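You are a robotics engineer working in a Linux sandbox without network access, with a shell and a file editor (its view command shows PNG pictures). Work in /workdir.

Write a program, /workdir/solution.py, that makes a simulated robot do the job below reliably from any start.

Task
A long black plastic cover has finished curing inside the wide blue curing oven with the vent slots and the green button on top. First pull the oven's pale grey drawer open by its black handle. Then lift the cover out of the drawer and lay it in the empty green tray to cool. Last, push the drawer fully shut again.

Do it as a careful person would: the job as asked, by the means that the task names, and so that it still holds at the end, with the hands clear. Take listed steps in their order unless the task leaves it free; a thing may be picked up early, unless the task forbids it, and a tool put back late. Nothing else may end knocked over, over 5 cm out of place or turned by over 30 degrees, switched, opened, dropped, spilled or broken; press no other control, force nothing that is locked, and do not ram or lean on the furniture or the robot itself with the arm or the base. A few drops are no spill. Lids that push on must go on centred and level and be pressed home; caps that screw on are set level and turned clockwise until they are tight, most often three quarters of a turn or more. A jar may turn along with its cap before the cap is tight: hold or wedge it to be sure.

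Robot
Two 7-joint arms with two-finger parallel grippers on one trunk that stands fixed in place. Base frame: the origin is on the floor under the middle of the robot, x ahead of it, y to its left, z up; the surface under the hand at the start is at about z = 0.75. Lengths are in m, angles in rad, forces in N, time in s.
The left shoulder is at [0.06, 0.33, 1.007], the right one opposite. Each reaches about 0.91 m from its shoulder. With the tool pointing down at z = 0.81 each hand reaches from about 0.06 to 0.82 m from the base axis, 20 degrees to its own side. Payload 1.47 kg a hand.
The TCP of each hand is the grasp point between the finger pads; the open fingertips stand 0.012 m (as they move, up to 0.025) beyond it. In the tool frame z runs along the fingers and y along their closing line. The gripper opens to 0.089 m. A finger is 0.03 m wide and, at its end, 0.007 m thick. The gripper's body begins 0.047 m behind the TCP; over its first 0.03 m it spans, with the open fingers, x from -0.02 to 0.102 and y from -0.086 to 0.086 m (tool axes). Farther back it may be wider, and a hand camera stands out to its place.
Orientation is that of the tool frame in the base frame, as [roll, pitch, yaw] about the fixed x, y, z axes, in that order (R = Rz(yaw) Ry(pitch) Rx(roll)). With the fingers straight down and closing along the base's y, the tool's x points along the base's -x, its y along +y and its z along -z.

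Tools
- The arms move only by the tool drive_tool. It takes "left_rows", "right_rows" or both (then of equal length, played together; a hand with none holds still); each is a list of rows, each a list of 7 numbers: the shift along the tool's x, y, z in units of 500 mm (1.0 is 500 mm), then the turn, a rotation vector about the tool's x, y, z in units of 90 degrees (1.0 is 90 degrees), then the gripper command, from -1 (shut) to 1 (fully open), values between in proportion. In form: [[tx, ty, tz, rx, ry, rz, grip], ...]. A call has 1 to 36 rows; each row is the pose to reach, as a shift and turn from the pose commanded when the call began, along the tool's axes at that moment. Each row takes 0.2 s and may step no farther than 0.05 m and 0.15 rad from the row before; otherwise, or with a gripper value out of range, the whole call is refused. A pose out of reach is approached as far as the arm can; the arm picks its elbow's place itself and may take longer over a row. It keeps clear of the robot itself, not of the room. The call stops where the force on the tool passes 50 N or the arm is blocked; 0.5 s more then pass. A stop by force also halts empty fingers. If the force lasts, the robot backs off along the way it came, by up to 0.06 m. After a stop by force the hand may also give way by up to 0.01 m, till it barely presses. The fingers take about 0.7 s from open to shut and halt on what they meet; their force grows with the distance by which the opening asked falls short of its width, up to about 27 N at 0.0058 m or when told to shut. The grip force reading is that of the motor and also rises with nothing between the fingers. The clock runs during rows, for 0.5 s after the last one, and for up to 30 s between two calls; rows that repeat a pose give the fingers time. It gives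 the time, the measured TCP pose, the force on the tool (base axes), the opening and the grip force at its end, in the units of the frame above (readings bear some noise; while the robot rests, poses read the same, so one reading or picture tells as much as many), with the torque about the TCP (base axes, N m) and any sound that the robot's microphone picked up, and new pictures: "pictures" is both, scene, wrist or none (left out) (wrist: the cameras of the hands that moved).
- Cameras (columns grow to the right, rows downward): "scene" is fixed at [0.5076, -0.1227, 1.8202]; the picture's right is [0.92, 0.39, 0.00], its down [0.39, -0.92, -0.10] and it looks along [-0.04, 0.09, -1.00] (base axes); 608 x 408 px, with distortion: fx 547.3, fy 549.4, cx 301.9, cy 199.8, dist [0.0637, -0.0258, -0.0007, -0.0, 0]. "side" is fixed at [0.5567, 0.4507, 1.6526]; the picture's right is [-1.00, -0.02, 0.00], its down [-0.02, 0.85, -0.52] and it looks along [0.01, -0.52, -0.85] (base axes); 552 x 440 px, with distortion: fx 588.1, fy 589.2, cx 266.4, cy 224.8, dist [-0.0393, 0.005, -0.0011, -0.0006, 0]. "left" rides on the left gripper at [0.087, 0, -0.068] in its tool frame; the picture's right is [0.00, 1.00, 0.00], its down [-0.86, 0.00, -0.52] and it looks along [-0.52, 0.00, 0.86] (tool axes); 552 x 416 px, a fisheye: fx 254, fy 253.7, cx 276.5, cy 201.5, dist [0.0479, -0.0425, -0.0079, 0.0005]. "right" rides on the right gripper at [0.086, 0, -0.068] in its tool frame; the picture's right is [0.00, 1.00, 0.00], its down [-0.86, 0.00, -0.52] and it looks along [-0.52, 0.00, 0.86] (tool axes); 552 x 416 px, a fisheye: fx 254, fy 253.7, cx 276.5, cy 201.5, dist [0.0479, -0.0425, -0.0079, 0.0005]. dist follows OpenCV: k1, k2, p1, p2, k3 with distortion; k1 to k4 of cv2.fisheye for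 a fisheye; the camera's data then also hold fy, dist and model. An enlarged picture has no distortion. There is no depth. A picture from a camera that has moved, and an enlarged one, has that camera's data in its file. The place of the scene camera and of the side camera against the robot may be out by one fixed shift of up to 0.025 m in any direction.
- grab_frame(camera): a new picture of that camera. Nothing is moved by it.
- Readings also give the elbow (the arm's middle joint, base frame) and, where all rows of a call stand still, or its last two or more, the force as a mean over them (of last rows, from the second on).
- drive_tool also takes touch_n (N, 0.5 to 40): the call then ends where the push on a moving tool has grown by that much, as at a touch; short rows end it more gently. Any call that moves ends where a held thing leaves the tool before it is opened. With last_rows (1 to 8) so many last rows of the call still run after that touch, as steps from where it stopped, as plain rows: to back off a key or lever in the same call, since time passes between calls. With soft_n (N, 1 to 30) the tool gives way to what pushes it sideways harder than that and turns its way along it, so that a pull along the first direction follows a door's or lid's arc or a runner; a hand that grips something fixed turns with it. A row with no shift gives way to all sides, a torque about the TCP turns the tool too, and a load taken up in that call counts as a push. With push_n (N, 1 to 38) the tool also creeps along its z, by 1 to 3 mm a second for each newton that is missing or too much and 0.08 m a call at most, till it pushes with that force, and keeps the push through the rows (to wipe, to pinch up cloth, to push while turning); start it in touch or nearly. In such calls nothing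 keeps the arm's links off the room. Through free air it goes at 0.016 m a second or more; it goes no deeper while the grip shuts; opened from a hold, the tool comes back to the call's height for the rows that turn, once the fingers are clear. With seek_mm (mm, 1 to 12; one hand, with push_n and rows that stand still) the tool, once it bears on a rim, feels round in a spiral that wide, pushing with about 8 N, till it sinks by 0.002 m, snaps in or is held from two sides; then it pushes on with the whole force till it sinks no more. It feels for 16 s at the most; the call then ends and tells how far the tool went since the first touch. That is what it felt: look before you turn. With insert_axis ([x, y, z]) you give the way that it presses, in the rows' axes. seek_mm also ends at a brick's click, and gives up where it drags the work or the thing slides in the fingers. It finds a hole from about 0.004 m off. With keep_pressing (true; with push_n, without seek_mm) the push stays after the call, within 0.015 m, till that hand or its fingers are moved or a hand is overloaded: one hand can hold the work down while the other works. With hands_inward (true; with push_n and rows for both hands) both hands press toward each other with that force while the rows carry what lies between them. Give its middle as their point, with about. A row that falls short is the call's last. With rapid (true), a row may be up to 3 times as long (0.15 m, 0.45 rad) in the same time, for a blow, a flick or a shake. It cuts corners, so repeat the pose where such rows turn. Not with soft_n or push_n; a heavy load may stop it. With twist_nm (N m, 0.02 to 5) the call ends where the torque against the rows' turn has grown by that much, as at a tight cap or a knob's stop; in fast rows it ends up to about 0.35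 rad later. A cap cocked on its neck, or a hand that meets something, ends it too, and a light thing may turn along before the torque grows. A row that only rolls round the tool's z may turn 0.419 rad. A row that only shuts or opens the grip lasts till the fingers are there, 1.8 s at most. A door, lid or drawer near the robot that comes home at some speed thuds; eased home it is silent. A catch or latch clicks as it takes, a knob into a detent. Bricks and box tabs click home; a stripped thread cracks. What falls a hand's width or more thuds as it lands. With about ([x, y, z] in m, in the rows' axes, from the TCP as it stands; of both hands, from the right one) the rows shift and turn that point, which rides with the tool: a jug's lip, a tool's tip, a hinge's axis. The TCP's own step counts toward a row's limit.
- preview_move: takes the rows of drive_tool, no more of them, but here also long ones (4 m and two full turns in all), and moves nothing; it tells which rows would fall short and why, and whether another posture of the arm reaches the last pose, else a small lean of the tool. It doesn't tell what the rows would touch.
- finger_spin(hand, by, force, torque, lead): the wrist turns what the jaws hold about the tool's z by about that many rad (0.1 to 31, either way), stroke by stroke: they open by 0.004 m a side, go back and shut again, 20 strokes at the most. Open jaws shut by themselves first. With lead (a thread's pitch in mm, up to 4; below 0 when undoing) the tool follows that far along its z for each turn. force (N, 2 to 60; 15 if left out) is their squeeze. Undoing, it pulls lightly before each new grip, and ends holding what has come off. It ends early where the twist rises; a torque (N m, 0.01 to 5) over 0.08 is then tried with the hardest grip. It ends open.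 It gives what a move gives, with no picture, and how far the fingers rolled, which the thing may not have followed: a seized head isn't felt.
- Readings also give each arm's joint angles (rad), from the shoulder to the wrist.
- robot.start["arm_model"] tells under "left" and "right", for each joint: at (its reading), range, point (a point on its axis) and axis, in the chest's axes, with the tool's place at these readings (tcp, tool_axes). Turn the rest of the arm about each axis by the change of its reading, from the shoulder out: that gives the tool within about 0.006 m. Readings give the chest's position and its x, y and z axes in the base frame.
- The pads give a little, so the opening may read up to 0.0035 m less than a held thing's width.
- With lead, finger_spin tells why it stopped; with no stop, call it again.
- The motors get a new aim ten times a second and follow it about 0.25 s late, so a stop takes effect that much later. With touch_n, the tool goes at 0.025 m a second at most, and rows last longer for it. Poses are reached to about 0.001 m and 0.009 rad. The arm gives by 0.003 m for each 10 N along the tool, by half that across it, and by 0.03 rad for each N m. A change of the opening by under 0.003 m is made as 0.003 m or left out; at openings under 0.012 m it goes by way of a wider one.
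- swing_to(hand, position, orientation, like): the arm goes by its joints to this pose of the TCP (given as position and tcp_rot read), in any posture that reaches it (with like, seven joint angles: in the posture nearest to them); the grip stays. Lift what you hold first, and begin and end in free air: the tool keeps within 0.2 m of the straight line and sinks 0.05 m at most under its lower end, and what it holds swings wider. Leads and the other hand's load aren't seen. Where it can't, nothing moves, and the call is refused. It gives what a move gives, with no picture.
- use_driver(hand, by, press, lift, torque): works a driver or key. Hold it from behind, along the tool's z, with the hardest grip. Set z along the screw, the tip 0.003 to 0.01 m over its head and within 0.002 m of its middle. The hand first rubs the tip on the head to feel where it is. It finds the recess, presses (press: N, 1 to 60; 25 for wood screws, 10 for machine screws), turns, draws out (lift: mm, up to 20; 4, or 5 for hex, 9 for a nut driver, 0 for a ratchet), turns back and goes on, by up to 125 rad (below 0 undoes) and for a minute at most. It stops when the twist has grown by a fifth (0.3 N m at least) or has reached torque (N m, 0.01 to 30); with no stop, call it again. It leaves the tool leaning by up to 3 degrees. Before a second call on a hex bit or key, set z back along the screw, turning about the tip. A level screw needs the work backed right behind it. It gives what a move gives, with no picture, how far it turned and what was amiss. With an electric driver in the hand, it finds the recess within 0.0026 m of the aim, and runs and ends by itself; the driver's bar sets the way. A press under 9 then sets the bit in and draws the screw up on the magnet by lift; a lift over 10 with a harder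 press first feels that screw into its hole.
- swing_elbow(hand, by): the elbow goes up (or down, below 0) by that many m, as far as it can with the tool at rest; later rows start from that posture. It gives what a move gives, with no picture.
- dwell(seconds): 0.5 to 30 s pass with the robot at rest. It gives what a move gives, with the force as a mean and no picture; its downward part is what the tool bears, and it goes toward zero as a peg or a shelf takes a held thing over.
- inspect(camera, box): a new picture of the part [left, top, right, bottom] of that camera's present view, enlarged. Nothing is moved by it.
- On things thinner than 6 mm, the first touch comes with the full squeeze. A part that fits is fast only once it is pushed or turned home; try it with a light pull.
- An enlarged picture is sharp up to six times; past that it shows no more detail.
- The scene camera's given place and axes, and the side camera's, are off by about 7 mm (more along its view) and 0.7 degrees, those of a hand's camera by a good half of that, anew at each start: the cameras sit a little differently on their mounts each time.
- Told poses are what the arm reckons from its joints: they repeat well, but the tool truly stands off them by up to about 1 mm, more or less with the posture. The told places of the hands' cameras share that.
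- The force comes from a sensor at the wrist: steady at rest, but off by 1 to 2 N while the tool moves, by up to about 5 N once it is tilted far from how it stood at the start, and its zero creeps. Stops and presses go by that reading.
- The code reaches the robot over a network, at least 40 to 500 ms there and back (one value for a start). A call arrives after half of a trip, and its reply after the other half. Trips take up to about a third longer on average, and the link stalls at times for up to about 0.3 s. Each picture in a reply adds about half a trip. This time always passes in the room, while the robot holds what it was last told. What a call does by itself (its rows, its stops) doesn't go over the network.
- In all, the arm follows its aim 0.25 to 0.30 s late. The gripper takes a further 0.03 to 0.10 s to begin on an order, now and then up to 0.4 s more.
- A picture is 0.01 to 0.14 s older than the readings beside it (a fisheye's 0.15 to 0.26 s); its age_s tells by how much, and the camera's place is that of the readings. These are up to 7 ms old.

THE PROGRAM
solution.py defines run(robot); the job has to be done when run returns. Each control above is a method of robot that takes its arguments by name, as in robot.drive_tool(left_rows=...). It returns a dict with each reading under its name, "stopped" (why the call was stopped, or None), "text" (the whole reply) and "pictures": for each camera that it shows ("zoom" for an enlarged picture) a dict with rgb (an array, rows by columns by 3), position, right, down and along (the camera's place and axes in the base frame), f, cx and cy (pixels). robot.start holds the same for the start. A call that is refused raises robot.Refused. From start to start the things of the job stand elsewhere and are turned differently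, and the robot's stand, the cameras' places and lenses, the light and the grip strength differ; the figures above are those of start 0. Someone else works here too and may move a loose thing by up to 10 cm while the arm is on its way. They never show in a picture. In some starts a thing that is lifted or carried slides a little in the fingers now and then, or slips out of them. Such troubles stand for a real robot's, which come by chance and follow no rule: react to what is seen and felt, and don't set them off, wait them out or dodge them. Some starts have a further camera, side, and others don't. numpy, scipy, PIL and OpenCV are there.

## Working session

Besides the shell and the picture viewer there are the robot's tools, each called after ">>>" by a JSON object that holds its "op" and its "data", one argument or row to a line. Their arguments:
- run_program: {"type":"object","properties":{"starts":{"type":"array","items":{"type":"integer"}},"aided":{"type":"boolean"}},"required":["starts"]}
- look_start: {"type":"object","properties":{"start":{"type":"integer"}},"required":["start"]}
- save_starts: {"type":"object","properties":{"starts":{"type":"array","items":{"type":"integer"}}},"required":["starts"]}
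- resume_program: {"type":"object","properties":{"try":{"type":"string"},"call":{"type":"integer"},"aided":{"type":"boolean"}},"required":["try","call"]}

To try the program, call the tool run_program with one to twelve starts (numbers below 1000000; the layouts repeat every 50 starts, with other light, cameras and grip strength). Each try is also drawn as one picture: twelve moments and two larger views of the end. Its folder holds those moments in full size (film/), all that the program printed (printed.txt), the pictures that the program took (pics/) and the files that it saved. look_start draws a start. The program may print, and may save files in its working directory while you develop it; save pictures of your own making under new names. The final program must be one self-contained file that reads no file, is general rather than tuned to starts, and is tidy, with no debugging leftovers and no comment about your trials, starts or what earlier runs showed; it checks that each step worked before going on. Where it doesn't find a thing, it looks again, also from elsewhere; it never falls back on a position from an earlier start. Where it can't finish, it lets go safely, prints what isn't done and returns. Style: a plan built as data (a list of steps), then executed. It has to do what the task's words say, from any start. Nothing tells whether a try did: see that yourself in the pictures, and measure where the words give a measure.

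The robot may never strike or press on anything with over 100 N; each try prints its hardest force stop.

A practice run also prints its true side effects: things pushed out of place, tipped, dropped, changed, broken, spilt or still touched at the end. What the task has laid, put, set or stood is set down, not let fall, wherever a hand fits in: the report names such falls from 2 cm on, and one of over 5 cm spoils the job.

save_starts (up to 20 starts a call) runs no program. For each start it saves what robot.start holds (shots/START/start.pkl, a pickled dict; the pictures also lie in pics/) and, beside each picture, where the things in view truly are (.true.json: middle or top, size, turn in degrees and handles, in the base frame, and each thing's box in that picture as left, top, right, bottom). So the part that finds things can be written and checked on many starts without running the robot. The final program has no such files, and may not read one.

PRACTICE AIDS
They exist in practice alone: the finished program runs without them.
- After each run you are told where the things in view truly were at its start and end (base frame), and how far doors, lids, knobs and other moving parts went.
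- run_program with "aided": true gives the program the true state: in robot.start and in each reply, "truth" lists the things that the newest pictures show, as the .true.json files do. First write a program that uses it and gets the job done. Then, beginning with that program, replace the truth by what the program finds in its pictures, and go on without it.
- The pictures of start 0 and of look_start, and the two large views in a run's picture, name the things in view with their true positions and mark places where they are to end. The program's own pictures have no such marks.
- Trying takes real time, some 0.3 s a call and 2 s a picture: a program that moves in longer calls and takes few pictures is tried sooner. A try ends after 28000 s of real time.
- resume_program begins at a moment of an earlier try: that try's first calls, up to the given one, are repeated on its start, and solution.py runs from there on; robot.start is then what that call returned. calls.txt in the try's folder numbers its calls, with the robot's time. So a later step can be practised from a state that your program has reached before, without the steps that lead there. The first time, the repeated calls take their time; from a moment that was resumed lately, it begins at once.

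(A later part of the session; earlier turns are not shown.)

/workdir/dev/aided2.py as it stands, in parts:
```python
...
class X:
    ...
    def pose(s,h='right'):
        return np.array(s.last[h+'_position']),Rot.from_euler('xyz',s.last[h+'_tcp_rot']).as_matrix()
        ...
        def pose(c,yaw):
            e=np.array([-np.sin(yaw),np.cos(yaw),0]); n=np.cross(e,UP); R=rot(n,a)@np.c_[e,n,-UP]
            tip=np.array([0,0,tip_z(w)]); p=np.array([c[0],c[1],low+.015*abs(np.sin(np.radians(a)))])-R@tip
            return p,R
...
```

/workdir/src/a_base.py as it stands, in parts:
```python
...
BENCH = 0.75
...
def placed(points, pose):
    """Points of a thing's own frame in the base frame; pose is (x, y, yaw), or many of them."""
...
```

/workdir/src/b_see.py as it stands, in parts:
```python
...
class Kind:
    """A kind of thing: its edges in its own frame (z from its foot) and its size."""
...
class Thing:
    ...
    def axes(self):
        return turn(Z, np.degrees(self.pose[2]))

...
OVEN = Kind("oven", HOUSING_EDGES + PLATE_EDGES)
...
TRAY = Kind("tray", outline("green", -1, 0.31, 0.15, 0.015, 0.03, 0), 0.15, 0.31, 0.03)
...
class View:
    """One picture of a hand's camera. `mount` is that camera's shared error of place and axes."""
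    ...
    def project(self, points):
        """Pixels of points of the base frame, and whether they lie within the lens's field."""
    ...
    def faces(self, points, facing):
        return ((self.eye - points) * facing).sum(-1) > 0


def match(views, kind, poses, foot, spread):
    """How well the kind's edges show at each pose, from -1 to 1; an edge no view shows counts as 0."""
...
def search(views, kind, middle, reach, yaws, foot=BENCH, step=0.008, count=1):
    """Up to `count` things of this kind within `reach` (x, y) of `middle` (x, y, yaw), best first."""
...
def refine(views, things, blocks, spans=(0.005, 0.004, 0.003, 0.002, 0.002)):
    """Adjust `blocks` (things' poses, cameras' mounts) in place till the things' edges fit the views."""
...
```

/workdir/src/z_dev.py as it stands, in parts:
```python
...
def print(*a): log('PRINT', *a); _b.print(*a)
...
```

```bash
cd /workdir && cat src/d_act.py
```

```text
# ---------------------------------------------------------------- the hands

CRUISE = 0.92
HOVER = 0.11
OVERHEAD = turn(X, 20) @ DOWN


class Miss(Trouble):
    """One attempt went wrong in a way that another look and another attempt can mend."""


class Hand:
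    """One arm, moved along straight lines."""

    def __init__(self, robot, side):
        self.robot, self.side, self.reply = robot, side, robot.start
        self.opening = FULL_OPENING
        self.mount = np.zeros(6)

    @property
    def position(self):
        return np.array(self.reply[self.side + "_position"])

    @property
    def axes(self):
        return Rotation.from_euler("xyz", self.reply[self.side + "_tcp_rot"]).as_matrix()

    @property
    def width(self):
        return self.reply[self.side + "_width"]

    def drive(self, position=None, axes=None, opening=None, step=0.035, settle=0, **options):
        """Go straight to a pose; returns why the move was stopped, or None."""
        position = self.position if position is None else position
        axes = self.axes if axes is None else axes
        self.opening = self.opening if opening is None else min(opening, FULL_OPENING)
        while True:
            shift = (position - self.position) @ self.axes
            twist = Rotation.from_matrix(self.axes.T @ axes).as_rotvec()
            count = int(max(np.linalg.norm(shift) / step, np.linalg.norm(twist) / 0.12)) + 1
            shares = [min(1, row / count) for row in range(1, count + settle + 1)]
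            rows = [[*map(float, share * np.r_[shift / 0.5, twist / (np.pi / 2)]), float(2 * self.opening / FULL_OPENING - 1)]
                    for share in shares[:36]]
            before = self.position
            self.reply = self.robot.drive_tool(**{self.side + "_rows": rows}, **options)
            if self.reply["stopped"] or count <= 36 or np.linalg.norm(self.position - before) < 0.01:
                return self.reply["stopped"]

    def move(self, position=None, axes=None, opening=None, **options):
        """A move through free air, which has to arrive."""
        stopped = self.drive(position, axes, opening, **options)
        if stopped:
            raise Miss(stopped)
        if position is not None and np.linalg.norm(self.position - position) > 0.015:
            raise Miss("the hand did not get where it was sent")

    def feel(self, position, axes=None, force=5):
        """Creep toward a pose till something is touched; returns how far short of it the hand is."""
        way = unit(position - self.position)
        self.drive(position, axes, step=0.005, touch_n=force)
        return (position - self.position) @ way

    def rise(self, height):
        if self.position[2] < height - 0.005:
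            self.move(within_reach(np.r_[self.position[:2], height], self.axes))

    def travel(self, position, axes, opening=None):
        """Go to a pose over the top of everything on the bench."""
        position = within_reach(position, axes)
        if np.linalg.norm((position - self.position)[:2]) > 0.03:
            self.rise(CRUISE)
        if position[2] < CRUISE - 0.015:
            self.move(within_reach(np.r_[position[:2], max(CRUISE, min(self.position[2], 0.95))], axes), axes, opening)
        self.move(position, axes, opening, settle=2)

    def view(self):
        picture = self.robot.grab_frame(camera=self.side)
        return View({**self.reply, "pictures": picture["pictures"]}, self.side, self.mount)

    def look_from(self, position, axes):
        self.travel(position, axes, FULL_OPENING)
        return self.view()

    def holds(self, width):
        return self.opening == 0 and max(width - 0.008, 0.0012) < self.width < width + 0.008

    def carry(self, position, axes, width, step=0.02):
        self.move(position, axes, step=step)
        if not self.holds(width):
            raise Miss("the thing slipped out of the fingers")

    def let_go(self):
        """Set down whatever is held, open the fingers a little and rise clear."""
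        if self.opening == 0 and self.width > 0.0012:
            self.feel(np.r_[self.position[:2], BENCH + 0.02])
            self.drive(opening=self.width + 0.01, settle=2)
        self.drive(within_reach(np.r_[self.position[:2], max(self.position[2], CRUISE)], self.axes), step=0.015)


# ---------------------------------------------------------------- the job

OVEN_LOOKOUTS = [(0.58, -0.07, 1.02), (0.55, -0.3, 1.02), (0.5, 0.13, 1.02), (0.42, -0.07, 1.05)]
BENCH_LOOKOUTS = [(-0.14, -0.2), (-0.34, -0.14), (-0.32, 0.1), (-0.15, 0.02)]
SPARE_LOOKOUTS = [(-0.42, -0.36), (-0.44, -0.24)]
WANTED_TRAVEL = 0.16
ALL_WAYS = range(-100, 80, 10)


class Job:
    """What is known about the bench, and the steps that work on it."""

    def __init__(self, robot):
        self.hand, self.watcher = Hand(robot, "right"), Hand(robot, "left")
        self.oven = self.tray = self.cover = self.bench = None
        self.things, self.views, self.homes = [], [], {}
        self.drawn = 0.0

    # ---- looking

    def look_down(self, x, y):
        """A view from over a place given in the oven's frame."""
        return self.hand.look_from(self.oven.point(x, y, 0.23), self.oven.axes @ OVERHEAD)

    def find_oven(self):
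        forward = turn(Y, -15) @ aim(-Z, -X)
        for lookout in OVEN_LOOKOUTS:
            view = self.hand.look_from(np.array(lookout), forward)
            for oven in search([view], OVEN, (lookout[0] + 0.22, lookout[1], 0), (0.2, 0.24), range(-20, 21, 5), step=0.01):
                front = self.hand.look_from(oven.point(-0.09, 0, 0.17), oven.axes @ turn(Y, -10) @ forward)
                if search([front], OVEN, oven.pose, (0.02, 0.02), (-3, 0, 3)):
                    return oven, [view, front]
        raise Trouble("the oven was not found")

    def survey(self):
        """Find the oven, the tray and the things in front of the drawer; learn both cameras' mounts."""
        hand, watcher = self.hand, self.watcher
        watcher.move(np.array([0.38, 0.5, 1.08]), aim((0.1, -0.5, -1), -X))
        self.oven, slanted = self.find_oven()
        oven = self.oven
        self.views = [self.look_down(x, y) for x, y in BENCH_LOOKOUTS]
        refine(slanted + self.views, [oven], [oven.pose, hand.mount], (0.01, 0.008, 0.006, 0.004, 0.003, 0.002))
        if match(slanted + self.views, OVEN, oven.pose[None], BENCH, 0.003)[0] < OVEN.score:
            raise Miss("the oven's edges do not fit the pictures")
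        middle = (*oven.point(-0.2, 0)[:2], oven.pose[2])
        self.things = []
        for kind in (PAD, SPONGE, BRUSH):
            self.things += search(self.views, kind, middle, (0.16, 0.26), ALL_WAYS[::2])
        self.things += search(self.views, BOARD, (*oven.point(-0.38, -0.05)[:2], oven.pose[2]), (0.14, 0.2), ALL_WAYS, step=0.012)
        for lamp in search(self.views, LAMP, middle, (0.16, 0.24), range(-45, 45, 15), step=0.006, count=4):
            if clearance(lamp.point()[None], [thing.solid() for thing in self.things]) > 0.02:
                self.things.append(lamp)
        self.tray = self.find_tray()
        self.things.append(self.tray)
        everything = [oven] + self.things
        refine(slanted + self.views, everything, [thing.pose for thing in everything] + [hand.mount])
        refine([watcher.view()], everything, [watcher.mount], (0.012, 0.01, 0.008, 0.006, 0.004, 0.003))

    def find_tray(self):
        views = self.views
        for x, y in [(-0.42, 0.1), (-0.45, 0.25), (-0.45, -0.1), (-0.45, -0.3)]:
            for tray in search(views, TRAY, (*self.oven.point(x, y)[:2], self.oven.pose[2]), (0.16, 0.22), ALL_WAYS, step=0.014):
                return tray
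            views = [self.look_down(x, y - 0.05), self.watcher.view()]
        raise Trouble("the green tray was not found")

    def sight(self, thing, views, reach):
        """Update the thing's pose if the views show it within `reach` of where it was last known."""
        period = 90 if thing.kind.width == thing.kind.length else 180
        yaws = range(-period // 2, period // 2, 10) if reach > 0.03 else (-5, 0, 5)
        step = 0.012 if thing.kind is TRAY else 0.007
        twins = [other.solid() for other in self.things if other.kind is thing.kind and other is not thing]
        for found in search(views, thing.kind, thing.pose, (reach, reach), yaws, thing.foot, step, 1 + len(twins)):
            if clearance(found.point()[None], twins) > 0.01:
                refine(views, [found], [found.pose])
                thing.pose = found.pose
                return True
        return False

    def find_again(self, thing):
        """Look for a thing round its last known place, from more than one side if need be."""
        x, y, _ = self.oven.local(thing.point())
        views = []
        for dx, dy in ((0, -0.07), (-0.1, 0), (0.03, -0.17)):
            views.append(self.look_down(x + dx, y + dy))
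            if self.sight(thing, views, 0.14):
                return
        raise Trouble(f"the {thing.kind.name} was not found again")

    def measure_drawer(self, view):
        """How far the drawer stands out, by its front plate."""
        middle = (*self.oven.point(-TRAVEL / 2)[:2], self.oven.pose[2])
        for plate in search([view], DRAWER, middle, (TRAVEL / 2 + 0.01, 0), (0,), step=0.004):
            refine([view], [plate], [plate.pose])
            return -self.oven.local(plate.point())[0]
        raise Miss("the drawer's front was not seen")

    def look_at_drawer(self):
        view = self.hand.look_from(self.oven.point(-0.1 - self.drawn, 0, 0.18), self.oven.axes @ turn(Y, -25) @ DOWN)
        self.drawn = self.measure_drawer(view)

    def find_cover(self):
        """Look for the cover in the drawer, in the tray and on the bench, first where it was last."""
        oven = self.oven
        pan = (*oven.point((PLATE_BACK + PAN_BACK) / 2 - self.drawn)[:2], oven.pose[2])
        places = [(pan, (0.065, 0.09), BENCH + PAN_FLOOR, (-0.11, -0.07)), (pan, (0.065, 0.09), BENCH + PAN_FLOOR, (-0.15, 0.02))]
        for point in (self.tray.point(), oven.point(-0.28, 0.08), oven.point(-0.28, -0.15)):
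            places.append(((*point[:2], oven.pose[2]), (0.15, 0.16), BENCH + TRAY_FLOOR, oven.local(point)[:2] - (0, 0.07)))
        if self.cover:
            places.sort(key=lambda place: np.hypot(*(self.cover.pose - place[0])[:2]))
        views = []
        for middle, reach, foot, lookout in places:
            views = views[-1:] + [self.look_down(*lookout)]
            for cover in search(views, COVER, middle, reach, ALL_WAYS, foot):
                refine(views, [cover], [cover.pose])
                return cover
        raise Trouble("the cover was not found")

    # ---- what stands where

    def solids(self, without=None):
        oven, out = self.oven, self.drawn
        solids = [(oven, (OVEN_FRONT, -OVEN_HALF - 0.005), (OVEN_BACK, OVEN_HALF + 0.005), OVEN_TOP + 0.004),
                  (oven, (PLATE_FRONT - out, -PLATE_HALF), (PLATE_BACK - out, PLATE_HALF), PLATE_TOP + 0.001),
                  (oven, (-0.006 - out, -0.066), (PLATE_FRONT - out, 0.066), HANDLE_Z + 0.006),
                  (oven, (PLATE_BACK - out, -PAN_HALF), (PLATE_BACK + 0.008 - out, PAN_HALF), PAN_LIP + 0.004),
                  (oven, (PAN_BACK - 0.008 - out, -PAN_HALF), (PAN_BACK - out, PAN_HALF), PAN_LIP + 0.004)]
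        x, y = TRAY.width / 2, TRAY.length / 2
        solids += [(self.tray, (s * x - 0.006, -y), (s * x + 0.006, y), TRAY.height) for s in (-1, 1)]
        solids += [(self.tray, (-x, s * y - 0.006), (x, s * y + 0.006), TRAY.height) for s in (-1, 1)]
        return solids + [thing.solid() for thing in self.others(without) if thing is not self.tray]

    def others(self, thing):
        return [other for other in self.things if other is not thing]

    def in_the_way(self):
        """The things that the drawer would run into, the largest first."""
        blockers = [thing for thing in self.things if thing.kind.width < 0.07 and free_travel(self.oven, thing) < WANTED_TRAVEL]
        return sorted(blockers, key=lambda thing: (-thing.kind.length, thing.pose[1]))

    def in_tray(self, cover):
        corners = abs(self.tray.local(cover.corners(-0.006)))[:, :2]
        return (corners < (TRAY.width / 2 - 0.008, TRAY.length / 2 - 0.008)).all()

    # ---- handling

    def take(self, thing, choose, attempt):
        """Grip a thing as `choose` plans it, after a last look from just above; returns the grip."""
        hand = self.hand
        for _ in range(4):
            grip, before = choose(), thing.pose.copy()
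            if grip is None:
                raise Trouble(f"no clear grip on the {thing.kind.name} is in reach")
            position, axes = grip.at(thing)
            view = hand.look_from(position + HOVER * Z - 0.015 * self.oven.axes[:, 0], axes)
            if not self.sight(thing, [view], 0.014):
                raise Miss(f"the {thing.kind.name} is not where it was")
            if np.hypot(*(thing.pose - before)[:2]) < 0.005 and abs(thing.pose[2] - before[2]) < 0.08:
                break
        position, axes = grip.at(thing)
        position = position + (0, 0.0015, -0.0015)[attempt % 3] * thing.axes[:, 0]
        hand.move(within_reach(position + HOVER * Z, axes), axes, grip.opening, settle=1)
        hand.move(position + 0.05 * Z, axes, step=0.02, settle=1)
        if hand.feel(position, axes) > 0.005:
            raise Miss(f"the fingers met something on their way down to the {thing.kind.name}")
        hand.move(opening=0, settle=2)
        if not hand.holds(grip.width):
            raise Miss(f"the fingers missed the {thing.kind.name}")
        return grip

    def set_down(self, position, axes, grip):
        """Lower the held thing till it rests; returns False, still holding it, if it rests too high."""
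        hand = self.hand
        if hand.position[2] > position[2] + 0.05:
            hand.carry(position + 0.045 * Z, axes, grip.width)
        short = hand.feel(position - 0.012 * Z, axes) - 0.012
        if short > 0.006:
            short = hand.feel(position - 0.012 * Z, axes, 9) - 0.012
        if not hand.holds(grip.width):
            raise Miss("the thing slipped out of the fingers")
        if abs(short + 0.001) > 0.01:
            return False
        hand.move(opening=max(grip.width + 0.008, 0.02), settle=2)
        hand.move(within_reach(hand.position + HOVER * Z, axes), step=0.015)
        return True

    def shift(self, thing, choose, goal, attempt):
        """Carry a thing, low over the bench, to the pose that `goal` gives for its grip."""
        hand = self.hand
        grip = self.take(thing, choose, attempt)
        target = goal(grip)
        _, bend, lift = best_route(self.bench, thing, self.others(thing), target[None, :2])
        centred = replace(grip, spot=(0, grip.spot[1]))
        try:
            for pose in (thing.pose, np.r_[bend, target[2]], target):
                position, axes = (grip if pose is thing.pose else centred).at(replace(thing, pose=pose))
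                hand.carry(position + lift * Z, axes, grip.width, 0.01 if pose is thing.pose else 0.02)
            if not self.set_down(position, axes, grip):
                raise Miss(f"the {thing.kind.name} does not rest on the bench there")
        finally:
            thing.pose = np.r_[(hand.position - position + replace(thing, pose=pose).point())[:2], pose[2]]
        hand.move(opening=FULL_OPENING, settle=2)
        if not self.sight(thing, [hand.view()], 0.02):
            raise Miss(f"the {thing.kind.name} is not where it was put")

    # ---- the steps; each is told how many attempts at it have failed

    def set_aside(self, attempt, thing):
        if self.bench is None:
            self.views += [self.look_down(x, y) for x, y in SPARE_LOOKOUTS]
            self.bench = BenchMap(self.views, self.things, self.oven)
        if attempt:
            self.find_again(thing)
        if free_travel(self.oven, thing) > TRAVEL + 0.02:
            return
        places, costs = parking_places(self.bench, thing, self.others(thing), self.oven)
        if not len(places):
            raise Trouble(f"there is no room for the {thing.kind.name}")
        goal = replace(thing, pose=np.r_[best_route(self.bench, thing, self.others(thing), places, costs)[0], thing.pose[2]])

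        def parking(grip):
            self.homes.setdefault(thing, (np.r_[thing.point(grip.spot[0])[:2], thing.pose[2]], grip))
            return goal.pose

        self.shift(thing, lambda: best_grip(straddles(thing.kind), thing, goal, self.solids(thing)), parking, attempt)

    def put_back(self, attempt, thing):
        if thing not in self.homes:
            return
        home, first = self.homes[thing]
        if attempt:
            self.find_again(thing)
        if np.hypot(*(thing.pose - home)[:2]) < 0.012 and abs(thing.pose[2] - home[2]) < 0.2:
            return
        options = [(cost + (grip.lean - first.lean) ** 2 / 50 + abs(grip.spot[1] - first.spot[1]) * 200, grip)
                   for cost, grip in straddles(thing.kind)]
        self.shift(thing, lambda: best_grip(options, thing, replace(thing, pose=home), self.solids(thing)), lambda grip: home, attempt)

    def open_drawer(self, attempt):
        hand, oven = self.hand, self.oven
        room = min(free_travel(oven, thing) for thing in self.things)
        travel = min(TRAVEL + 0.02, max(room, min(0.15, room + 0.04)))
        if attempt:
            self.look_at_drawer()
        handle = oven.point(-self.drawn, 0, HANDLE_Z)
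        for tilt in range(35, 61, 5):
            axes = oven.axes @ turn(Y, -tilt) @ DOWN
            if stretch(handle - 0.013 * axes[:, 2], axes) < 0.635:
                break
        hand.travel(handle - 0.08 * axes[:, 2], axes, 0.028)
        hand.move(handle - 0.045 * axes[:, 2], axes, step=0.02)
        if hand.feel(handle - 0.013 * axes[:, 2], axes, 8) > 0.005:
            raise Miss("the fingers met something on their way to the handle")
        hand.drive(opening=0, settle=3, soft_n=4)
        try:
            if not hand.holds(HANDLE_BAR):
                raise Miss("the fingers missed the handle")
            start = hand.position
            hand.feel(start - (travel - self.drawn) * oven.axes[:, 0], axes, 14 + 4 * attempt)
            self.drawn += (start - hand.position) @ oven.axes[:, 0]
            gripped = hand.holds(HANDLE_BAR)
        finally:
            hand.drive(opening=0.023, settle=1)
            hand.drive(hand.position - 0.07 * axes[:, 2], step=0.02)
        if not gripped or self.drawn < min(travel, TRAVEL) - 0.01:
            raise Miss("the drawer did not come out far enough")

    def lift_out(self, cover, grip):
        """Raise the held cover out of the drawer, or off whatever it lies on."""
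        hand = self.hand
        position, axes = grip.at(cover)
        hand.carry(position + 0.02 * Z, axes, grip.width, 0.006)
        if cover.foot > BENCH + 0.01:
            position, axes = way_out(cover, grip, self.oven, self.solids()[:2], 0.09)
            hand.carry(position, axes, grip.width, 0.008)
            position = position - 0.02 * Z
        hand.carry(position + (BENCH + 0.13 - cover.foot) * Z, axes, grip.width, 0.01)

    def check_tray(self):
        """Make sure, with the other hand's camera, where the tray stands now."""
        views = [self.watcher.view()]
        if not (self.sight(self.tray, views, 0.02) or self.sight(self.tray, views, 0.13)):
            self.hand.move(self.hand.position - 0.2 * self.oven.axes[:, 1], step=0.02, settle=2)
            if not self.sight(self.tray, [self.watcher.view(), self.hand.view()], 0.2):
                raise Trouble("the green tray was not found again")

    def move_cover(self, attempt):
        hand, tray = self.hand, self.tray
        cover = self.cover = self.find_cover()
        if attempt and self.in_tray(cover):
            return

        def bed():
            return Thing(COVER, tray.pose.copy(), BENCH + TRAY_FLOOR)

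        def choose():
            ways = [pinches(), straddles(COVER)][::-1 if attempt == 3 else 1]
            return best_grip(ways[0], cover, bed(), self.solids()) or best_grip(ways[1], cover, bed(), self.solids())

        grip = self.take(cover, choose, attempt)
        self.lift_out(cover, grip)
        height = hand.position[2]
        try:
            for _ in range(4):
                position, axes = grip.level().at(bed())
                hand.carry(within_reach(np.r_[position[:2], height], axes), axes, grip.width)
                self.check_tray()
                position, axes = grip.level().at(bed())
                if np.linalg.norm((position - hand.position)[:2]) < 0.02 and self.set_down(position, axes, grip):
                    break
                hand.rise(height)
            else:
                raise Miss("the cover does not rest on the tray's floor")
        finally:
            cover.pose[:2] = hand.position[:2]
        self.cover = self.find_cover()
        self.sight(tray, [hand.view()], 0.02)
        if not self.in_tray(self.cover):
            raise Miss("the cover does not lie inside the tray")

    def shut_drawer(self, attempt):
        hand, oven = self.hand, self.oven
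        self.look_at_drawer()
        axes = oven.axes @ turn(Y, -45) @ DOWN

        def against(out):
            return oven.point(PLATE_FRONT - out - 0.005, 0, 0.069) - tip_reach(0) * axes[:, 2]

        hand.travel(against(self.drawn + 0.025) + 0.04 * Z, axes, 0)
        hand.move(against(self.drawn + 0.012), axes, step=0.015)
        short = hand.feel(against(-0.014), axes, 12 + 4 * attempt) - 0.014
        self.drawn = max(short, 0)
        hand.move(hand.position - 0.04 * oven.axes[:, 0] + 0.05 * Z, step=0.02)
        self.look_at_drawer()
        if short > 0.004 or self.drawn > 0.004:
            raise Miss("the drawer is not fully shut")
        self.drawn = 0.0

    def withdraw(self, attempt):
        self.hand.travel(np.array([0.45, -0.3, 1.03]), DOWN, FULL_OPENING)


# ---------------------------------------------------------------- the plan

@dataclass
class Step:
    """One step of the plan; the job goes on without a step that is not `needed`."""
    text: str
    action: object
    arguments: tuple = ()
    needed: bool = True


def make_plan(job):
    blockers = job.in_the_way()
    return ([Step(f"set the {thing.kind.name} out of the drawer's way", job.set_aside, (thing,), False) for thing in blockers]
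            + [Step("pull the drawer open", job.open_drawer),
               Step("lay the cover in the green tray", job.move_cover),
               Step("push the drawer shut", job.shut_drawer)]
            + [Step(f"put the {thing.kind.name} back", job.put_back, (thing,), False) for thing in reversed(blockers)]
            + [Step("take the hand clear", job.withdraw)])


def perform(job, step, attempts=5):
    """Try a step till it has worked; after a failed attempt the hand is empty and clear."""
    for attempt in range(attempts):
        try:
            step.action(attempt, *step.arguments)
            return True
        except (Trouble, job.hand.robot.Refused) as trouble:
            print(f"{step.text}: {trouble}")
            job.hand.let_go()
            if not isinstance(trouble, Miss):
                break
    return False


def execute(job, plan):
    for index, step in enumerate(plan):
        if not perform(job, step):
            for undone in plan[index:] if step.needed else [step]:
                print("Not done:", undone.text)
            if step.needed:
                return


def run(robot):
    job = Job(robot)
    if perform(job, Step("look over the bench", lambda attempt: job.survey()), attempts=2):
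        execute(job, make_plan(job))
    else:
        print("Not done: the drawer was not opened and the cover was not moved")
```

```bash
cd /workdir && ls runs runs/010_start21 runs/010_start0 && cut -c1-260 runs/010_start21/log.txt; echo ------; cut -c1-330 runs/010_start0/log.txt; cat dev/ev.py
```

```text
runs:
003_start0
004_start0
005_start0
005_start21
005_start26
006_start10
006_start11
006_start12
006_start13
006_start15
006_start19
006_start2
006_start3
006_start4
006_start7
006_start8
006_start9
007_start21
008_start15
008_start21
008_start23
009_start21
010_start0
010_start21

runs/010_start0:
calls.txt
film
film.png
log.txt
pics
printed.txt
solution.py
v00.pkl
v01.pkl
v02.pkl
v03.pkl
v04.pkl
v05.pkl
v06.pkl
v07.pkl
v08.pkl
v09.pkl
v10.pkl
v11.pkl

runs/010_start21:
calls.txt
film
film.png
log.txt
pics
printed.txt
solution.py
v00.pkl
v01.pkl
v02.pkl
v03.pkl
v04.pkl
v05.pkl
v06.pkl
  1 2.5 survey/move [0.3799, 0.5003, 1.0792] F [-0.1, 0.0, 0.3] w 0.0887  
  2 4.6 survey/find_oven/look_from/travel/move [0.5802, -0.0695, 1.0202] F [0.1, 0.0, 0.0] w 0.0887  
VIEW 0 call 3 survey/find_oven/look_from/view right
SEARCH survey/find_oven oven 1 [0.58] 0.3s
  4 7.3 survey/find_oven/look_from/travel/move [0.6536, -0.0205, 0.9199] F [0.2, 0.0, 0.1] w 0.0887  
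VIEW 1 call 5 survey/find_oven/look_from/view right
SEARCH survey/find_oven oven 1 [] 0.0s
  6 10.6 survey/find_oven/look_from/travel/move [0.5502, -0.2996, 1.0204] F [0.2, 0.0, 0.1] w 0.0887  
VIEW 2 call 7 survey/find_oven/look_from/view right
SEARCH survey/find_oven oven 1 [] 0.3s
  8 15.1 survey/find_oven/look_from/travel/move [0.5014, 0.1301, 1.0212] F [0.2, -0.1, -0.2] w 0.0887  
VIEW 3 call 9 survey/find_oven/look_from/view right
SEARCH survey/find_oven oven 1 [0.59] 0.3s
  10 18.3 survey/find_oven/look_from/travel/move [0.6523, -0.0232, 0.9201] F [0.4, 0.0, 0.1] w 0.0887  
VIEW 4 call 11 survey/find_oven/look_from/view right
SEARCH survey/find_oven oven 1 [] 0.0s
  12 21.5 survey/find_oven/look_from/travel/move [0.4208, -0.0697, 1.0502] F [0.3, 0.0, 0.1] w 0.0887  
VIEW 5 call 13 survey/find_oven/look_from/view right
SEARCH survey/find_oven oven 1 [0.64] 0.4s
  14 24.9 survey/find_oven/look_from/travel/move [0.6468, -0.0175, 0.9201] F [0.3, -0.1, 0.0] w 0.0887  
VIEW 6 call 15 survey/find_oven/look_from/view right
SEARCH survey/find_oven oven 1 [] 0.0s
PRINT look over the bench: the oven was not found
  16 26.3 let_go [0.6467, -0.0174, 0.9199] F [0.3, -0.1, 0.0] w 0.0887  
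PRINT Not done: the drawer was not opened and the cover was not moved
------
  1 3.2 survey/move [0.3802, 0.4999, 1.0797] F [0.1, -0.5, 0.5] w 0.0887  
  2 5.6 survey/find_oven/look_from/travel/move [0.5798, -0.0703, 1.0194] F [-0.1, -0.2, 0.0] w 0.0887  
VIEW 0 call 3 survey/find_oven/look_from/view right
SEARCH survey/find_oven oven 1 [0.73] 0.3s
  4 8.1 survey/find_oven/look_from/travel/move [0.7074, -0.1194, 0.9196] F [-0.4, 0.1, 0.0] w 0.0887  
VIEW 1 call 5 survey/find_oven/look_from/view right
SEARCH survey/find_oven oven 1 [0.58] 0.0s
  6 12.4 survey/look_down/look_from/travel/move [0.6505, -0.3181, 0.9813] F [0.2, 0.3, 0.4] w 0.0887  
VIEW 2 call 7 survey/look_down/look_from/view right
  8 14.9 survey/look_down/look_from/travel/move [0.4522, -0.253, 0.9799] F [0.1, 0.0, 0.4] w 0.0887  
VIEW 3 call 9 survey/look_down/look_from/view right
  10 17.5 survey/look_down/look_from/travel/move [0.479, -0.0115, 0.9788] F [-0.4, -0.1, 0.5] w 0.0887  
VIEW 4 call 11 survey/look_down/look_from/view right
  12 19.9 survey/look_down/look_from/travel/move [0.6472, -0.0995, 0.9803] F [-0.4, 0.5, 0.6] w 0.0887  
VIEW 5 call 13 survey/look_down/look_from/view right
FIT [('oven', [0.8037, -0.122, -0.0042], [0.7, -2.0, -0.2])] [[4.1, 4.3, 8.7, -2.2, -3.2, -0.3]]
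SEARCH survey pad 4 [0.95] 0.6s
SEARCH survey sponge 4 [0.86] 0.9s
SEARCH survey brush 4 [0.91] 0.8s
SEARCH survey circuit board 4 [0.64] 0.5s
SEARCH survey lamp head 4 [0.55, 0.53] 1.3s
SEARCH survey/find_tray tray 4 [0.68] 1.4s
FIT [('oven', [0.8037, -0.1218, -0.0036], [0.7, -1.8, -0.2]), ('pad', [0.6252, -0.0525, 0.0008], [-0.8, -2.5, 0.0]), ('sponge', [0.5567, -0.1446, 0.0444], [1.7, 0.4, 2.5]), ('brush', [0.5591, -0.0238, -0.0029], [-0.9, -3.8, -0.2]), ('circuit board', [0.4017, -0.291, -1.5397], [-0.3, -1.0, 89.8]), ('lamp head', [0.5789, -0.2514, 
VIEW 6 call 14 survey/view left
FIT [] [[-0.1, 11.0, -2.7, 16.9, 5.5, -2.5]]
  15 28.6 open_drawer/travel/move [0.7579, -0.1218, 0.9495] F [-0.4, 0.4, 0.0] w 0.0275  
  16 30.3 open_drawer/travel/move [0.7574, -0.1222, 0.8671] F [-0.2, 0.0, 0.0] w 0.0275  
  17 31.3 open_drawer/move [0.7781, -0.122, 0.8394] F [-0.4, -0.1, 0.4] w 0.0275  
  18 33.3 open_drawer/feel [0.7961, -0.1216, 0.8129] F [-0.6, -0.1, -0.3] w 0.0275  
  19 34.9 open_drawer [0.7965, -0.1216, 0.8127] F [1.0, 0.6, 0.8] w 0.0115  
  20 42.9 open_drawer/feel [0.627, -0.121, 0.8124] F [2.2, -3.1, 0.3] w 0.012 stopped in row 36 (right hand): the force on the tool changed by as much as 
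  21 44.1 open_drawer [0.6262, -0.1192, 0.8127] F [0.0, 0.0, -0.3] w 0.0232  
  22 45.7 open_drawer [0.5863, -0.1194, 0.87] F [-0.3, 0.3, 0.3] w 0.0232  
  23 46.7 move_cover/find_cover/look_down/look_from/travel/rise/move [0.586, -0.1187, 0.9207] F [0.0, 0.4, -0.1] w 0.0232  
  24 49.0 move_cover/find_cover/look_down/look_from/travel/move [0.6936, -0.1921, 0.9799] F [0.1, -0.2, 0.4] w 0.0887  
VIEW 7 call 25 move_cover/find_cover/look_down/look_from/view right
SEARCH move_cover/find_cover cover 1 [1.0] 0.1s
FIT [('cover', [0.7615, -0.1532, -0.3827], [-0.5, -1.2, 0.1])] []
GRIP Grip(spot=(0.034, -0.02), width=0.003, opening=0.022, depth=0.005, lean=30, cant=np.float64(2.5)) (0.598, 0.0153) 0.6s
  26 51.7 move_cover/take/look_from/travel/move [0.7701, -0.1829, 0.9129] F [-0.4, 0.2, 0.7] w 0.0887  
VIEW 8 call 27 move_cover/take/look_from/view right
SEARCH move_cover/take/sight cover 1 [0.99] 0.0s
FIT [('cover', [0.7624, -0.1534, -0.3803], [0.4, -1.4, 0.2])] []
  28 53.0 move_cover/take/move [0.7855, -0.1845, 0.9139] F [-0.7, 0.1, 0.3] w 0.0225  
  29 54.6 move_cover/take/move [0.7857, -0.1831, 0.8539] F [0.0, 0.5, 0.4] w 0.0225  
  30 57.4 move_cover/take/feel [0.7865, -0.1833, 0.804] F [-0.6, 0.1, 1.0] w 0.0225  
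  31 58.8 move_cover/take/move [0.7864, -0.1835, 0.8046] F [-0.2, 0.4, 2.5] w 0.0032  
  32 60.2 move_cover/lift_out/carry/move [0.786, -0.1842, 0.8234] F [-0.1, 0.4, -0.2] w 0.0027  
  33 61.7 move_cover/lift_out/carry/move [0.7709, -0.1824, 0.8239] F [-0.1, -0.1, 0.1] w 0.0027  
  34 64.3 move_cover/lift_out/carry/move [0.7712, -0.1842, 0.9152] F [-0.2, 0.1, -0.1] w 0.0027  
  35 69.1 move_cover/carry/move [0.4025, -0.0243, 0.9158] F [-0.5, 0.3, -0.7] w 0.0027  
VIEW 9 call 36 move_cover/check_tray/view left
SEARCH move_cover/check_tray/sight tray 1 [] 0.0s
SEARCH move_cover/check_tray/sight tray 1 [] 0.3s
  37 72.7 move_cover/check_tray/move [0.401, -0.2242, 0.9161] F [-0.3, 0.1, 0.3] w 0.0027  
VIEW 10 call 38 move_cover/check_tray/view left
VIEW 11 call 39 move_cover/check_tray/view right
SEARCH move_cover/check_tray/sight tray 2 [] 1.1s
PRINT lay the cover in the green tray: the green tray was not found again
  40 79.3 let_go/feel [0.402, -0.2241, 0.8145] F [0.3, 0.3, 0.5] w 0.0027 stopped in row 23 (right hand): the force on the tool changed by as much as 
  41 80.7 let_go [0.402, -0.2238, 0.8146] F [-0.1, 0.4, 0.9] w 0.0127  
  42 82.9 let_go [0.4018, -0.2243, 0.9196] F [-0.1, -0.2, 0.8] w 0.0127  
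PRINT Not done: lay the cover in the green tray
PRINT Not done: push the drawer shut
PRINT Not done: take the hand clear
import sys,pickle,glob,time,os
exec(open('src/a_base.py').read()+open('src/b_see.py').read())
np.set_printoptions(precision=1,suppress=True,linewidth=200)
def load(d,t): return pickle.load(open(f'{d}/r_{t}.pkl','rb'))
NAMES={'oven':'curing box drawer','cover':'black yoke cover','tray':'green pass tray','pad':'alcohol pad','lamp head':'lamp head','sponge':'sponge','brush':'board brush'}
def err(th,Ls):
    c=[t for L in Ls for t in L.get('truth',[]) if t['name']==NAMES[th.kind.name] and 'centre' in t]
    if not c: return np.full(3,np.nan)
    if th.kind is OVEN: return np.r_[(th.pose[:2]-(np.array(c[0]['handles'][0][:2])+[c[0]['now'],0]))*1e3,np.degrees(th.pose[2])]
    t=min(c,key=lambda t:np.hypot(*(th.pose[:2]-t['centre'][:2]))); per=90 if th.kind is LAMP else 180
    return np.r_[(th.pose[:2]-t['centre'][:2])*1e3,(np.degrees(th.pose[2])-(t.get('yaw',90)-90)+per/2)%per-per/2]
def draw(views,things,path='dev/a.png',rgbs=None,cols=3):
    ims=[]
    for v,rgb in zip(views,rgbs):
        im=(255*(rgb/255.)**.7).astype(np.uint8); im[v.free==0]//=2
        for th in things:
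            for e in th.kind.edges:
                P=placed(e.points+th.foot*Z,th.pose); ok=v.faces(P,e.facing@th.axes.T)
                for u in v.project(P)[0][ok]: cv2.circle(im,(int(u[0]*16),int(u[1]*16)),16,(255,0,0),-1,cv2.LINE_AA,4)
        ims.append(im)
    while len(ims)%cols: ims.append(0*ims[0])
    cv2.imwrite(path,np.vstack([np.hstack(ims[i:i+cols]) for i in range(0,len(ims),cols)])[...,::-1])
```

```bash
cd /workdir && cat > dev/ev.py <<'EOF'
import sys,pickle,glob,time,os
exec(open('src/a_base.py').read()+open('src/b_see.py').read()+open('src/c_plan.py').read())
np.set_printoptions(precision=3,suppress=True,linewidth=200)
def load(d,k): return pickle.load(open(f'runs/{d}/v{k:02d}.pkl','rb'))
def mk(d,k,mount=None):
    L=load(d,k); side=list(L['pictures'])[0]
    v=View(L,side,np.zeros(6) if mount is None else mount); v.rgb=L['pictures'][side]['rgb']; v.truth=L.get('truth',[]); return v
def draw(views,things,path='dev/a.png',cols=3,scale=1):
    ims=[]
    for v in views:
        im=(255*(v.rgb/255.)**.7).astype(np.uint8); im[v.free==0]=im[v.free==0]*.7
        im=cv2.resize(im,None,fx=scale,fy=scale,interpolation=cv2.INTER_CUBIC)
        for th in things:
            for e in th.kind.edges:
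                P=placed(e.points+th.foot*Z,th.pose); ok=v.faces(P,e.facing@th.axes.T)
                for u in (v.project(P)[0][ok]+.5)*scale-.5: cv2.circle(im,(int(u[0]*16),int(u[1]*16)),16,(255,0,0),-1,cv2.LINE_AA,4)
        ims.append(im)
    cols=min(cols,len(ims))
    while len(ims)%cols: ims.append(0*ims[0])
    cv2.imwrite(path,np.vstack([np.hstack(ims[i:i+cols]) for i in range(0,len(ims),cols)])[...,::-1])
EOF
cat > dev/t1.py <<'EOF'
exec(open('dev/ev.py').read())
d='010_start0'
ml=np.array([-0.1, 11.0, -2.7, 16.9, 5.5, -2.5])*1e-3
V=[mk(d,6,ml),mk(d,9,ml),mk(d,10,ml),mk(d,11,np.array([4.1, 4.3, 8.7, -2.2, -3.2, -0.3])*1e-3)]
for t in V[0].truth: print(t)
T=[t for t in V[0].truth if t['name']=='green pass tray'][0]
tray=Thing(TRAY,np.r_[T['centre'][:2],np.radians(T['yaw'])])
for v in V: print(match([v],TRAY,tray.pose[None],BENCH,0.004))
draw(V,[tray],cols=2)
EOF
python3 dev/t1.py | cut -c1-250; grep FIT runs/010_start0/log.txt | sed -n 2p
```

```text
{'name': 'curing box drawer', 'centre': [0.888, -0.12, 0.784], 'handles': [[0.803, -0.12, 0.802]], 'moves': 'slides', 'axis': [-1.0, 0.0, 0.0], 'now': 0.0, 'shut_open': [0.0, 0.17]}
{'name': 'black yoke cover', 'centre': [0.932, -0.152, 0.78], 'size': [0.2, 0.07, 0.022], 'yaw': 68.0, 'tilt': 0, 'foot_top_z': [0.769, 0.791]}
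{'name': 'green pass tray', 'top': [0.37, 0.0, 0.754], 'size': [0.134, 0.294], 'yaw': 0.0}
{'name': 'alcohol pad', 'centre': [0.626, -0.05, 0.757], 'size': [0.12, 0.06, 0.014], 'yaw': -90.0, 'tilt': 0, 'foot_top_z': [0.75, 0.764]}
{'name': 'sponge', 'centre': [0.555, -0.145, 0.765], 'corners': [[0.582, -0.187, 0.777], [0.582, -0.103, 0.753], [0.528, -0.103, 0.777], [0.528, -0.187, 0.777]], 'top_z': 0.78}
{'name': 'board brush', 'centre': [0.56, -0.02, 0.767], 'size': [0.095, 0.036, 0.034], 'yaw': -90.0, 'tilt': 0, 'foot_top_z': [0.75, 0.784]}
{'name': 'lamp head', 'centre': [0.58, -0.25, 0.778], 'size': [0.056, 0.056, 0.056], 'yaw': -82.0, 'tilt': 0, 'foot_top_z': [0.75, 0.806]}
{'name': 'curing box start button', 'centre': [0.89, -0.24, 0.88], 'moves': 'slides', 'axis': [0.0, 0.0, -1.0], 'now': -0.0, 'shut_open': [0.0, 0.004]}
{'name': 'lamp head', 'centre': [0.59, -0.325, 0.778], 'size': [0.056, 0.056, 0.056], 'yaw': -100.0, 'tilt': 0, 'foot_top_z': [0.75, 0.806]}
{'name': 'lid', 'centre': [0.815, 0.115, 0.791], 'size': [0.086, 0.086, 0.01], 'yaw': -90.0, 'tilt': 0, 'foot_top_z': [0.786, 0.796]}
{'name': 'parts tub', 'centre': [0.815, 0.115, 0.771], 'size': [0.078, 0.078, 0.042], 'yaw': -90.0, 'tilt': 0, 'foot_top_z': [0.75, 0.792]}
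{'name': 'white spacer', 'centre': [0.728, 0.162, 0.768], 'size': [0.016, 0.015, 0.036], 'yaw': -90.0, 'tilt': 0, 'foot_top_z': [0.75, 0.786]}
{'name': 'lamp head', 'centre': [0.57, 0.515, 0.778], 'size': [0.056, 0.056, 0.056], 'yaw': -84.0, 'tilt': 0, 'foot_top_z': [0.75, 0.806]}
{'name': 'lamp head', 'centre': [0.575, 0.445, 0.778], 'size': [0.056, 0.056, 0.056], 'yaw': -84.0, 'tilt': 0, 'foot_top_z': [0.75, 0.806]}
{'name': 'green pass tray', 'centre': [0.37, 0.0, 0.765], 'size': [0.15, 0.31, 0.03], 'yaw': 0.0, 'tilt': 0, 'foot_top_z': [0.75, 0.78]}
{'name': 'motor pinion', 'centre': [0.568, 0.625, 0.782], 'moves': 'turns', 'axis': [0.0, 0.0, 1.0], 'pivot': [0.568, 0.625, 0.78], 'now': -0.0, 'shut_open': [0.0, 360.0]}
FIT [('oven', [0.8037, -0.1218, -0.0036], [0.7, -1.8, -0.2]), ('pad', [0.6252, -0.0525, 0.0008], [-0.8, -2.5, 0.0]), ('sponge', [0.5567, -0.1446, 0.0444], [1.7, 0.4, 2.5]), ('brush', [0.5591, -0.0238, -0.0029], [-0.9, -3.8, -0.2]), ('circuit board', [0.4017, -0.291, -1.5397], [-0.3, -1.0, 89.8]), ('lamp head', [0.5789, -0.2514, 0.1085], [-1.1, -1.4, -1.8]), ('lamp head', [0.589, -0.3262, -0.2049], [-1.0, -1.2, -1.7]), ('tray', [0.3685, -0.0041, 0.0005], [-1.5, -4.1, 0.0])] [[4.3, 4.5, 8.6, -1.4, -3.7, -1.3]]Traceback (most recent call last):
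  File "/workdir/dev/t1.py", line 7, in <module>
    tray=Thing(TRAY,np.r_[T['centre'][:2],np.radians(T['yaw'])])
                          ~^^^^^^^^^^
KeyError: 'centre'
```

View /workdir/dev/a.png

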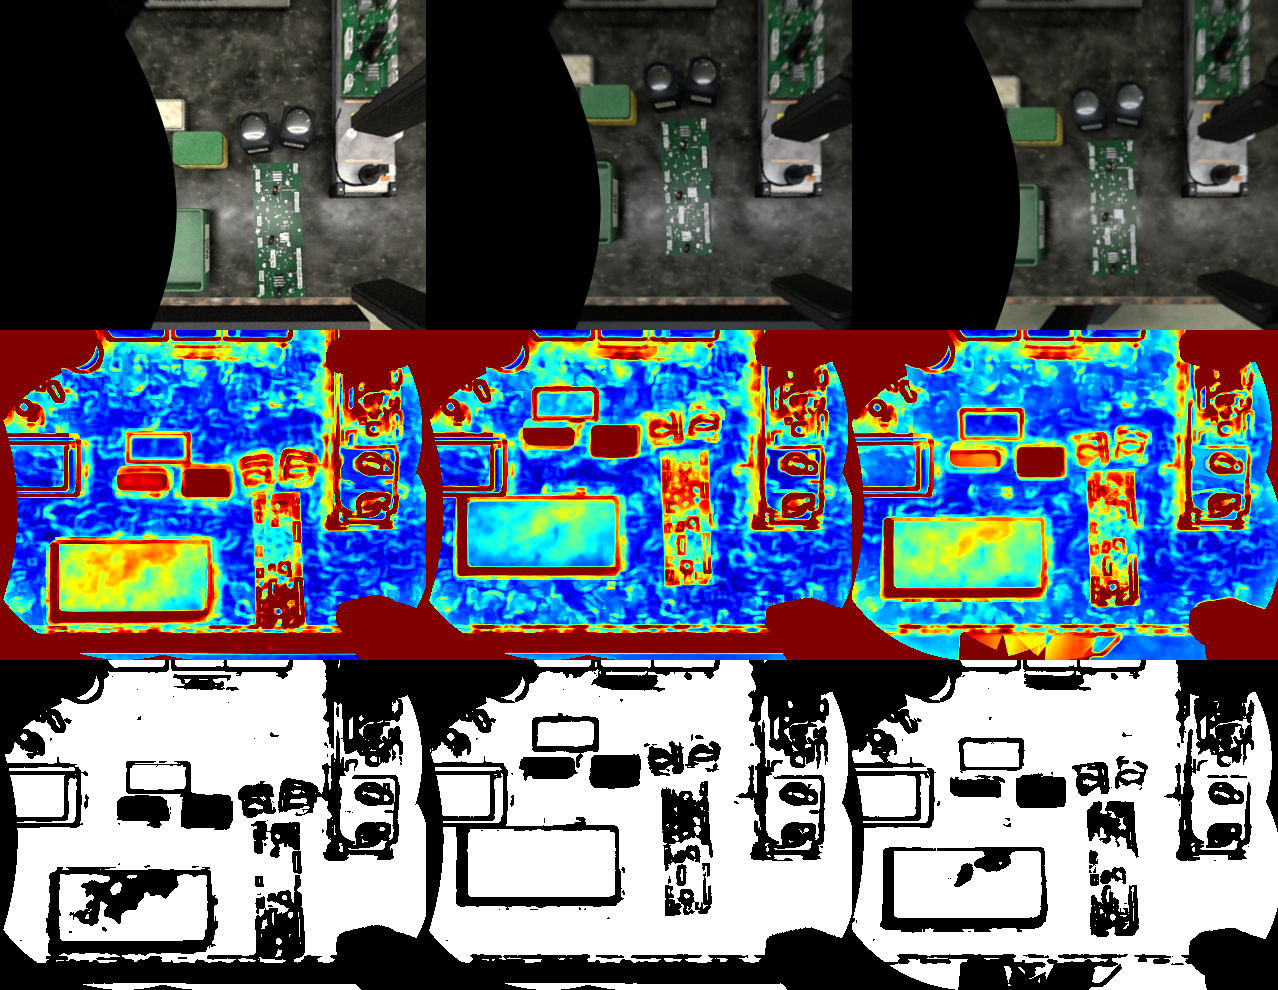

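```bash
cd /workdir && cat > dev/t1.py <<'EOF'
exec(open('dev/ev.py').read())
d='010_start0'
ml=np.array([-0.1, 11.0, -2.7, 16.9, 5.5, -2.5])*1e-3
V=[mk(d,6,ml),mk(d,9,ml),mk(d,10,ml),mk(d,11,np.array([4.1, 4.3, 8.7, -2.2, -3.2, -0.3])*1e-3)]
T=[t for t in V[0].truth if t['name']=='green pass tray' and 'centre' in t][0]
tray=Thing(TRAY,np.r_[T['centre'][:2],np.radians(T['yaw'])])
for v in V: print(match([v],TRAY,tray.pose[None],BENCH,0.004))
draw(V,[tray],cols=2)
EOF
python3 dev/t1.py | cut -c1-250
```

```text
[0.448]
[0.383]
[0.456]
[0.353]
```

View /workdir/dev/a.png

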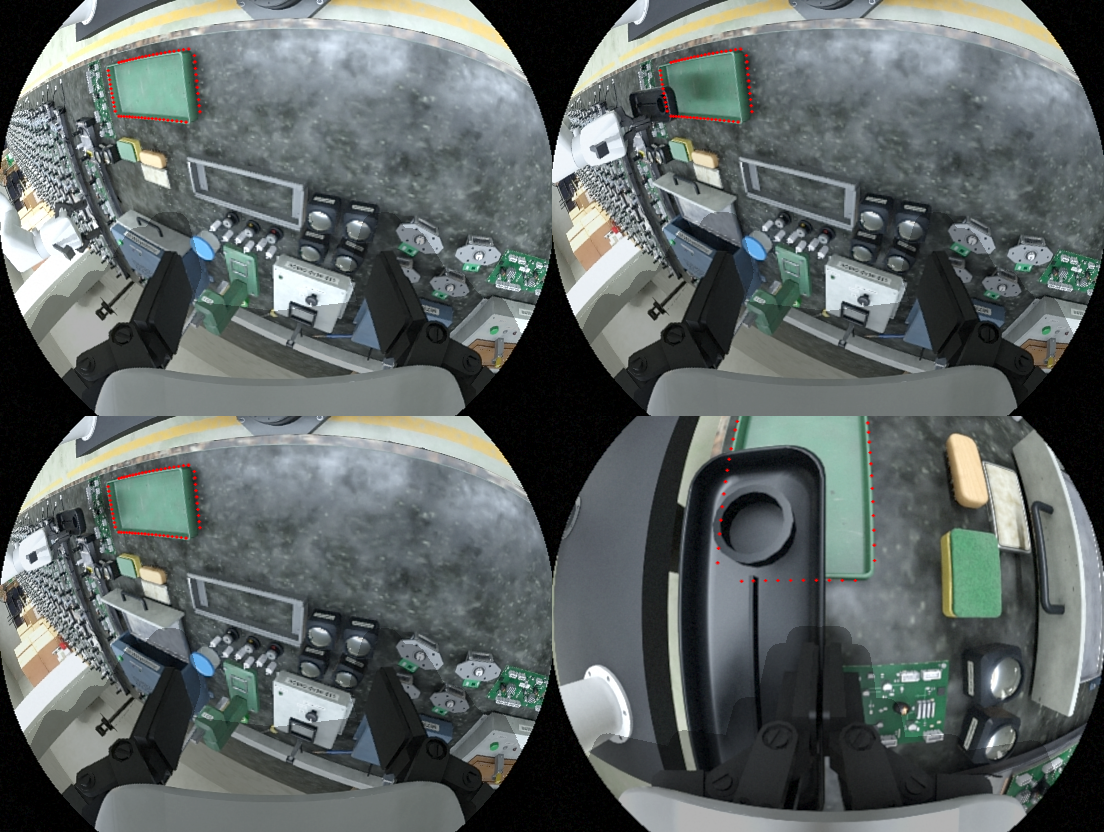

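```bash
cd /workdir && cat > dev/t1.py <<'EOF'
exec(open('dev/ev.py').read())
d='010_start21'
m=np.zeros(6)
V=[mk(d,0,m),mk(d,1,m)]
T=[t for t in V[0].truth if t['name']=='curing box drawer'][0]; print(T)
oven=search(V[:1],OVEN,(0.8,-0.07,0),(0.2,0.24),range(-20,21,5),step=0.01)[0]; print(oven.pose)
for v in V: print(match([v],OVEN,oven.pose[None],BENCH,0.004))
refine(V,[oven],[oven.pose,m],(0.01, 0.008, 0.006, 0.004, 0.003, 0.002)); print(oven.pose,m*1e3)
for v in V:
    print(match([v],OVEN,oven.pose[None],BENCH,0.004),[round(float(match([v],Kind('',[e]),oven.pose[None],BENCH,0.004)[0]),2) for e in OVEN.edges])
draw(V,[oven],cols=2,scale=1.3)
EOF
python3 dev/t1.py 2>&1| cut -c1-250
```

```text
{'name': 'curing box drawer', 'centre': [0.838, -0.02, 0.784], 'handles': [[0.753, -0.02, 0.802]], 'moves': 'slides', 'axis': [-1.0, 0.0, 0.0], 'now': 0.0, 'shut_open': [0.0, 0.17]}
[ 0.743 -0.02   0.   ]
[0.578]
[0.418]
[ 0.751 -0.023  0.014] [ -0.06   -1.118  -4.885 -13.611  -8.116  -5.294]
[0.716] [0.97, 0.92, 0.99, 0.0, 0.82, 0.0, 0.6, 0.99, 0.89, 0.98]
[0.586] [0.99, 0.93, 0.0, 0.0, 0.0, 0.0, 1.0, 0.99, 0.97, 0.98]
```

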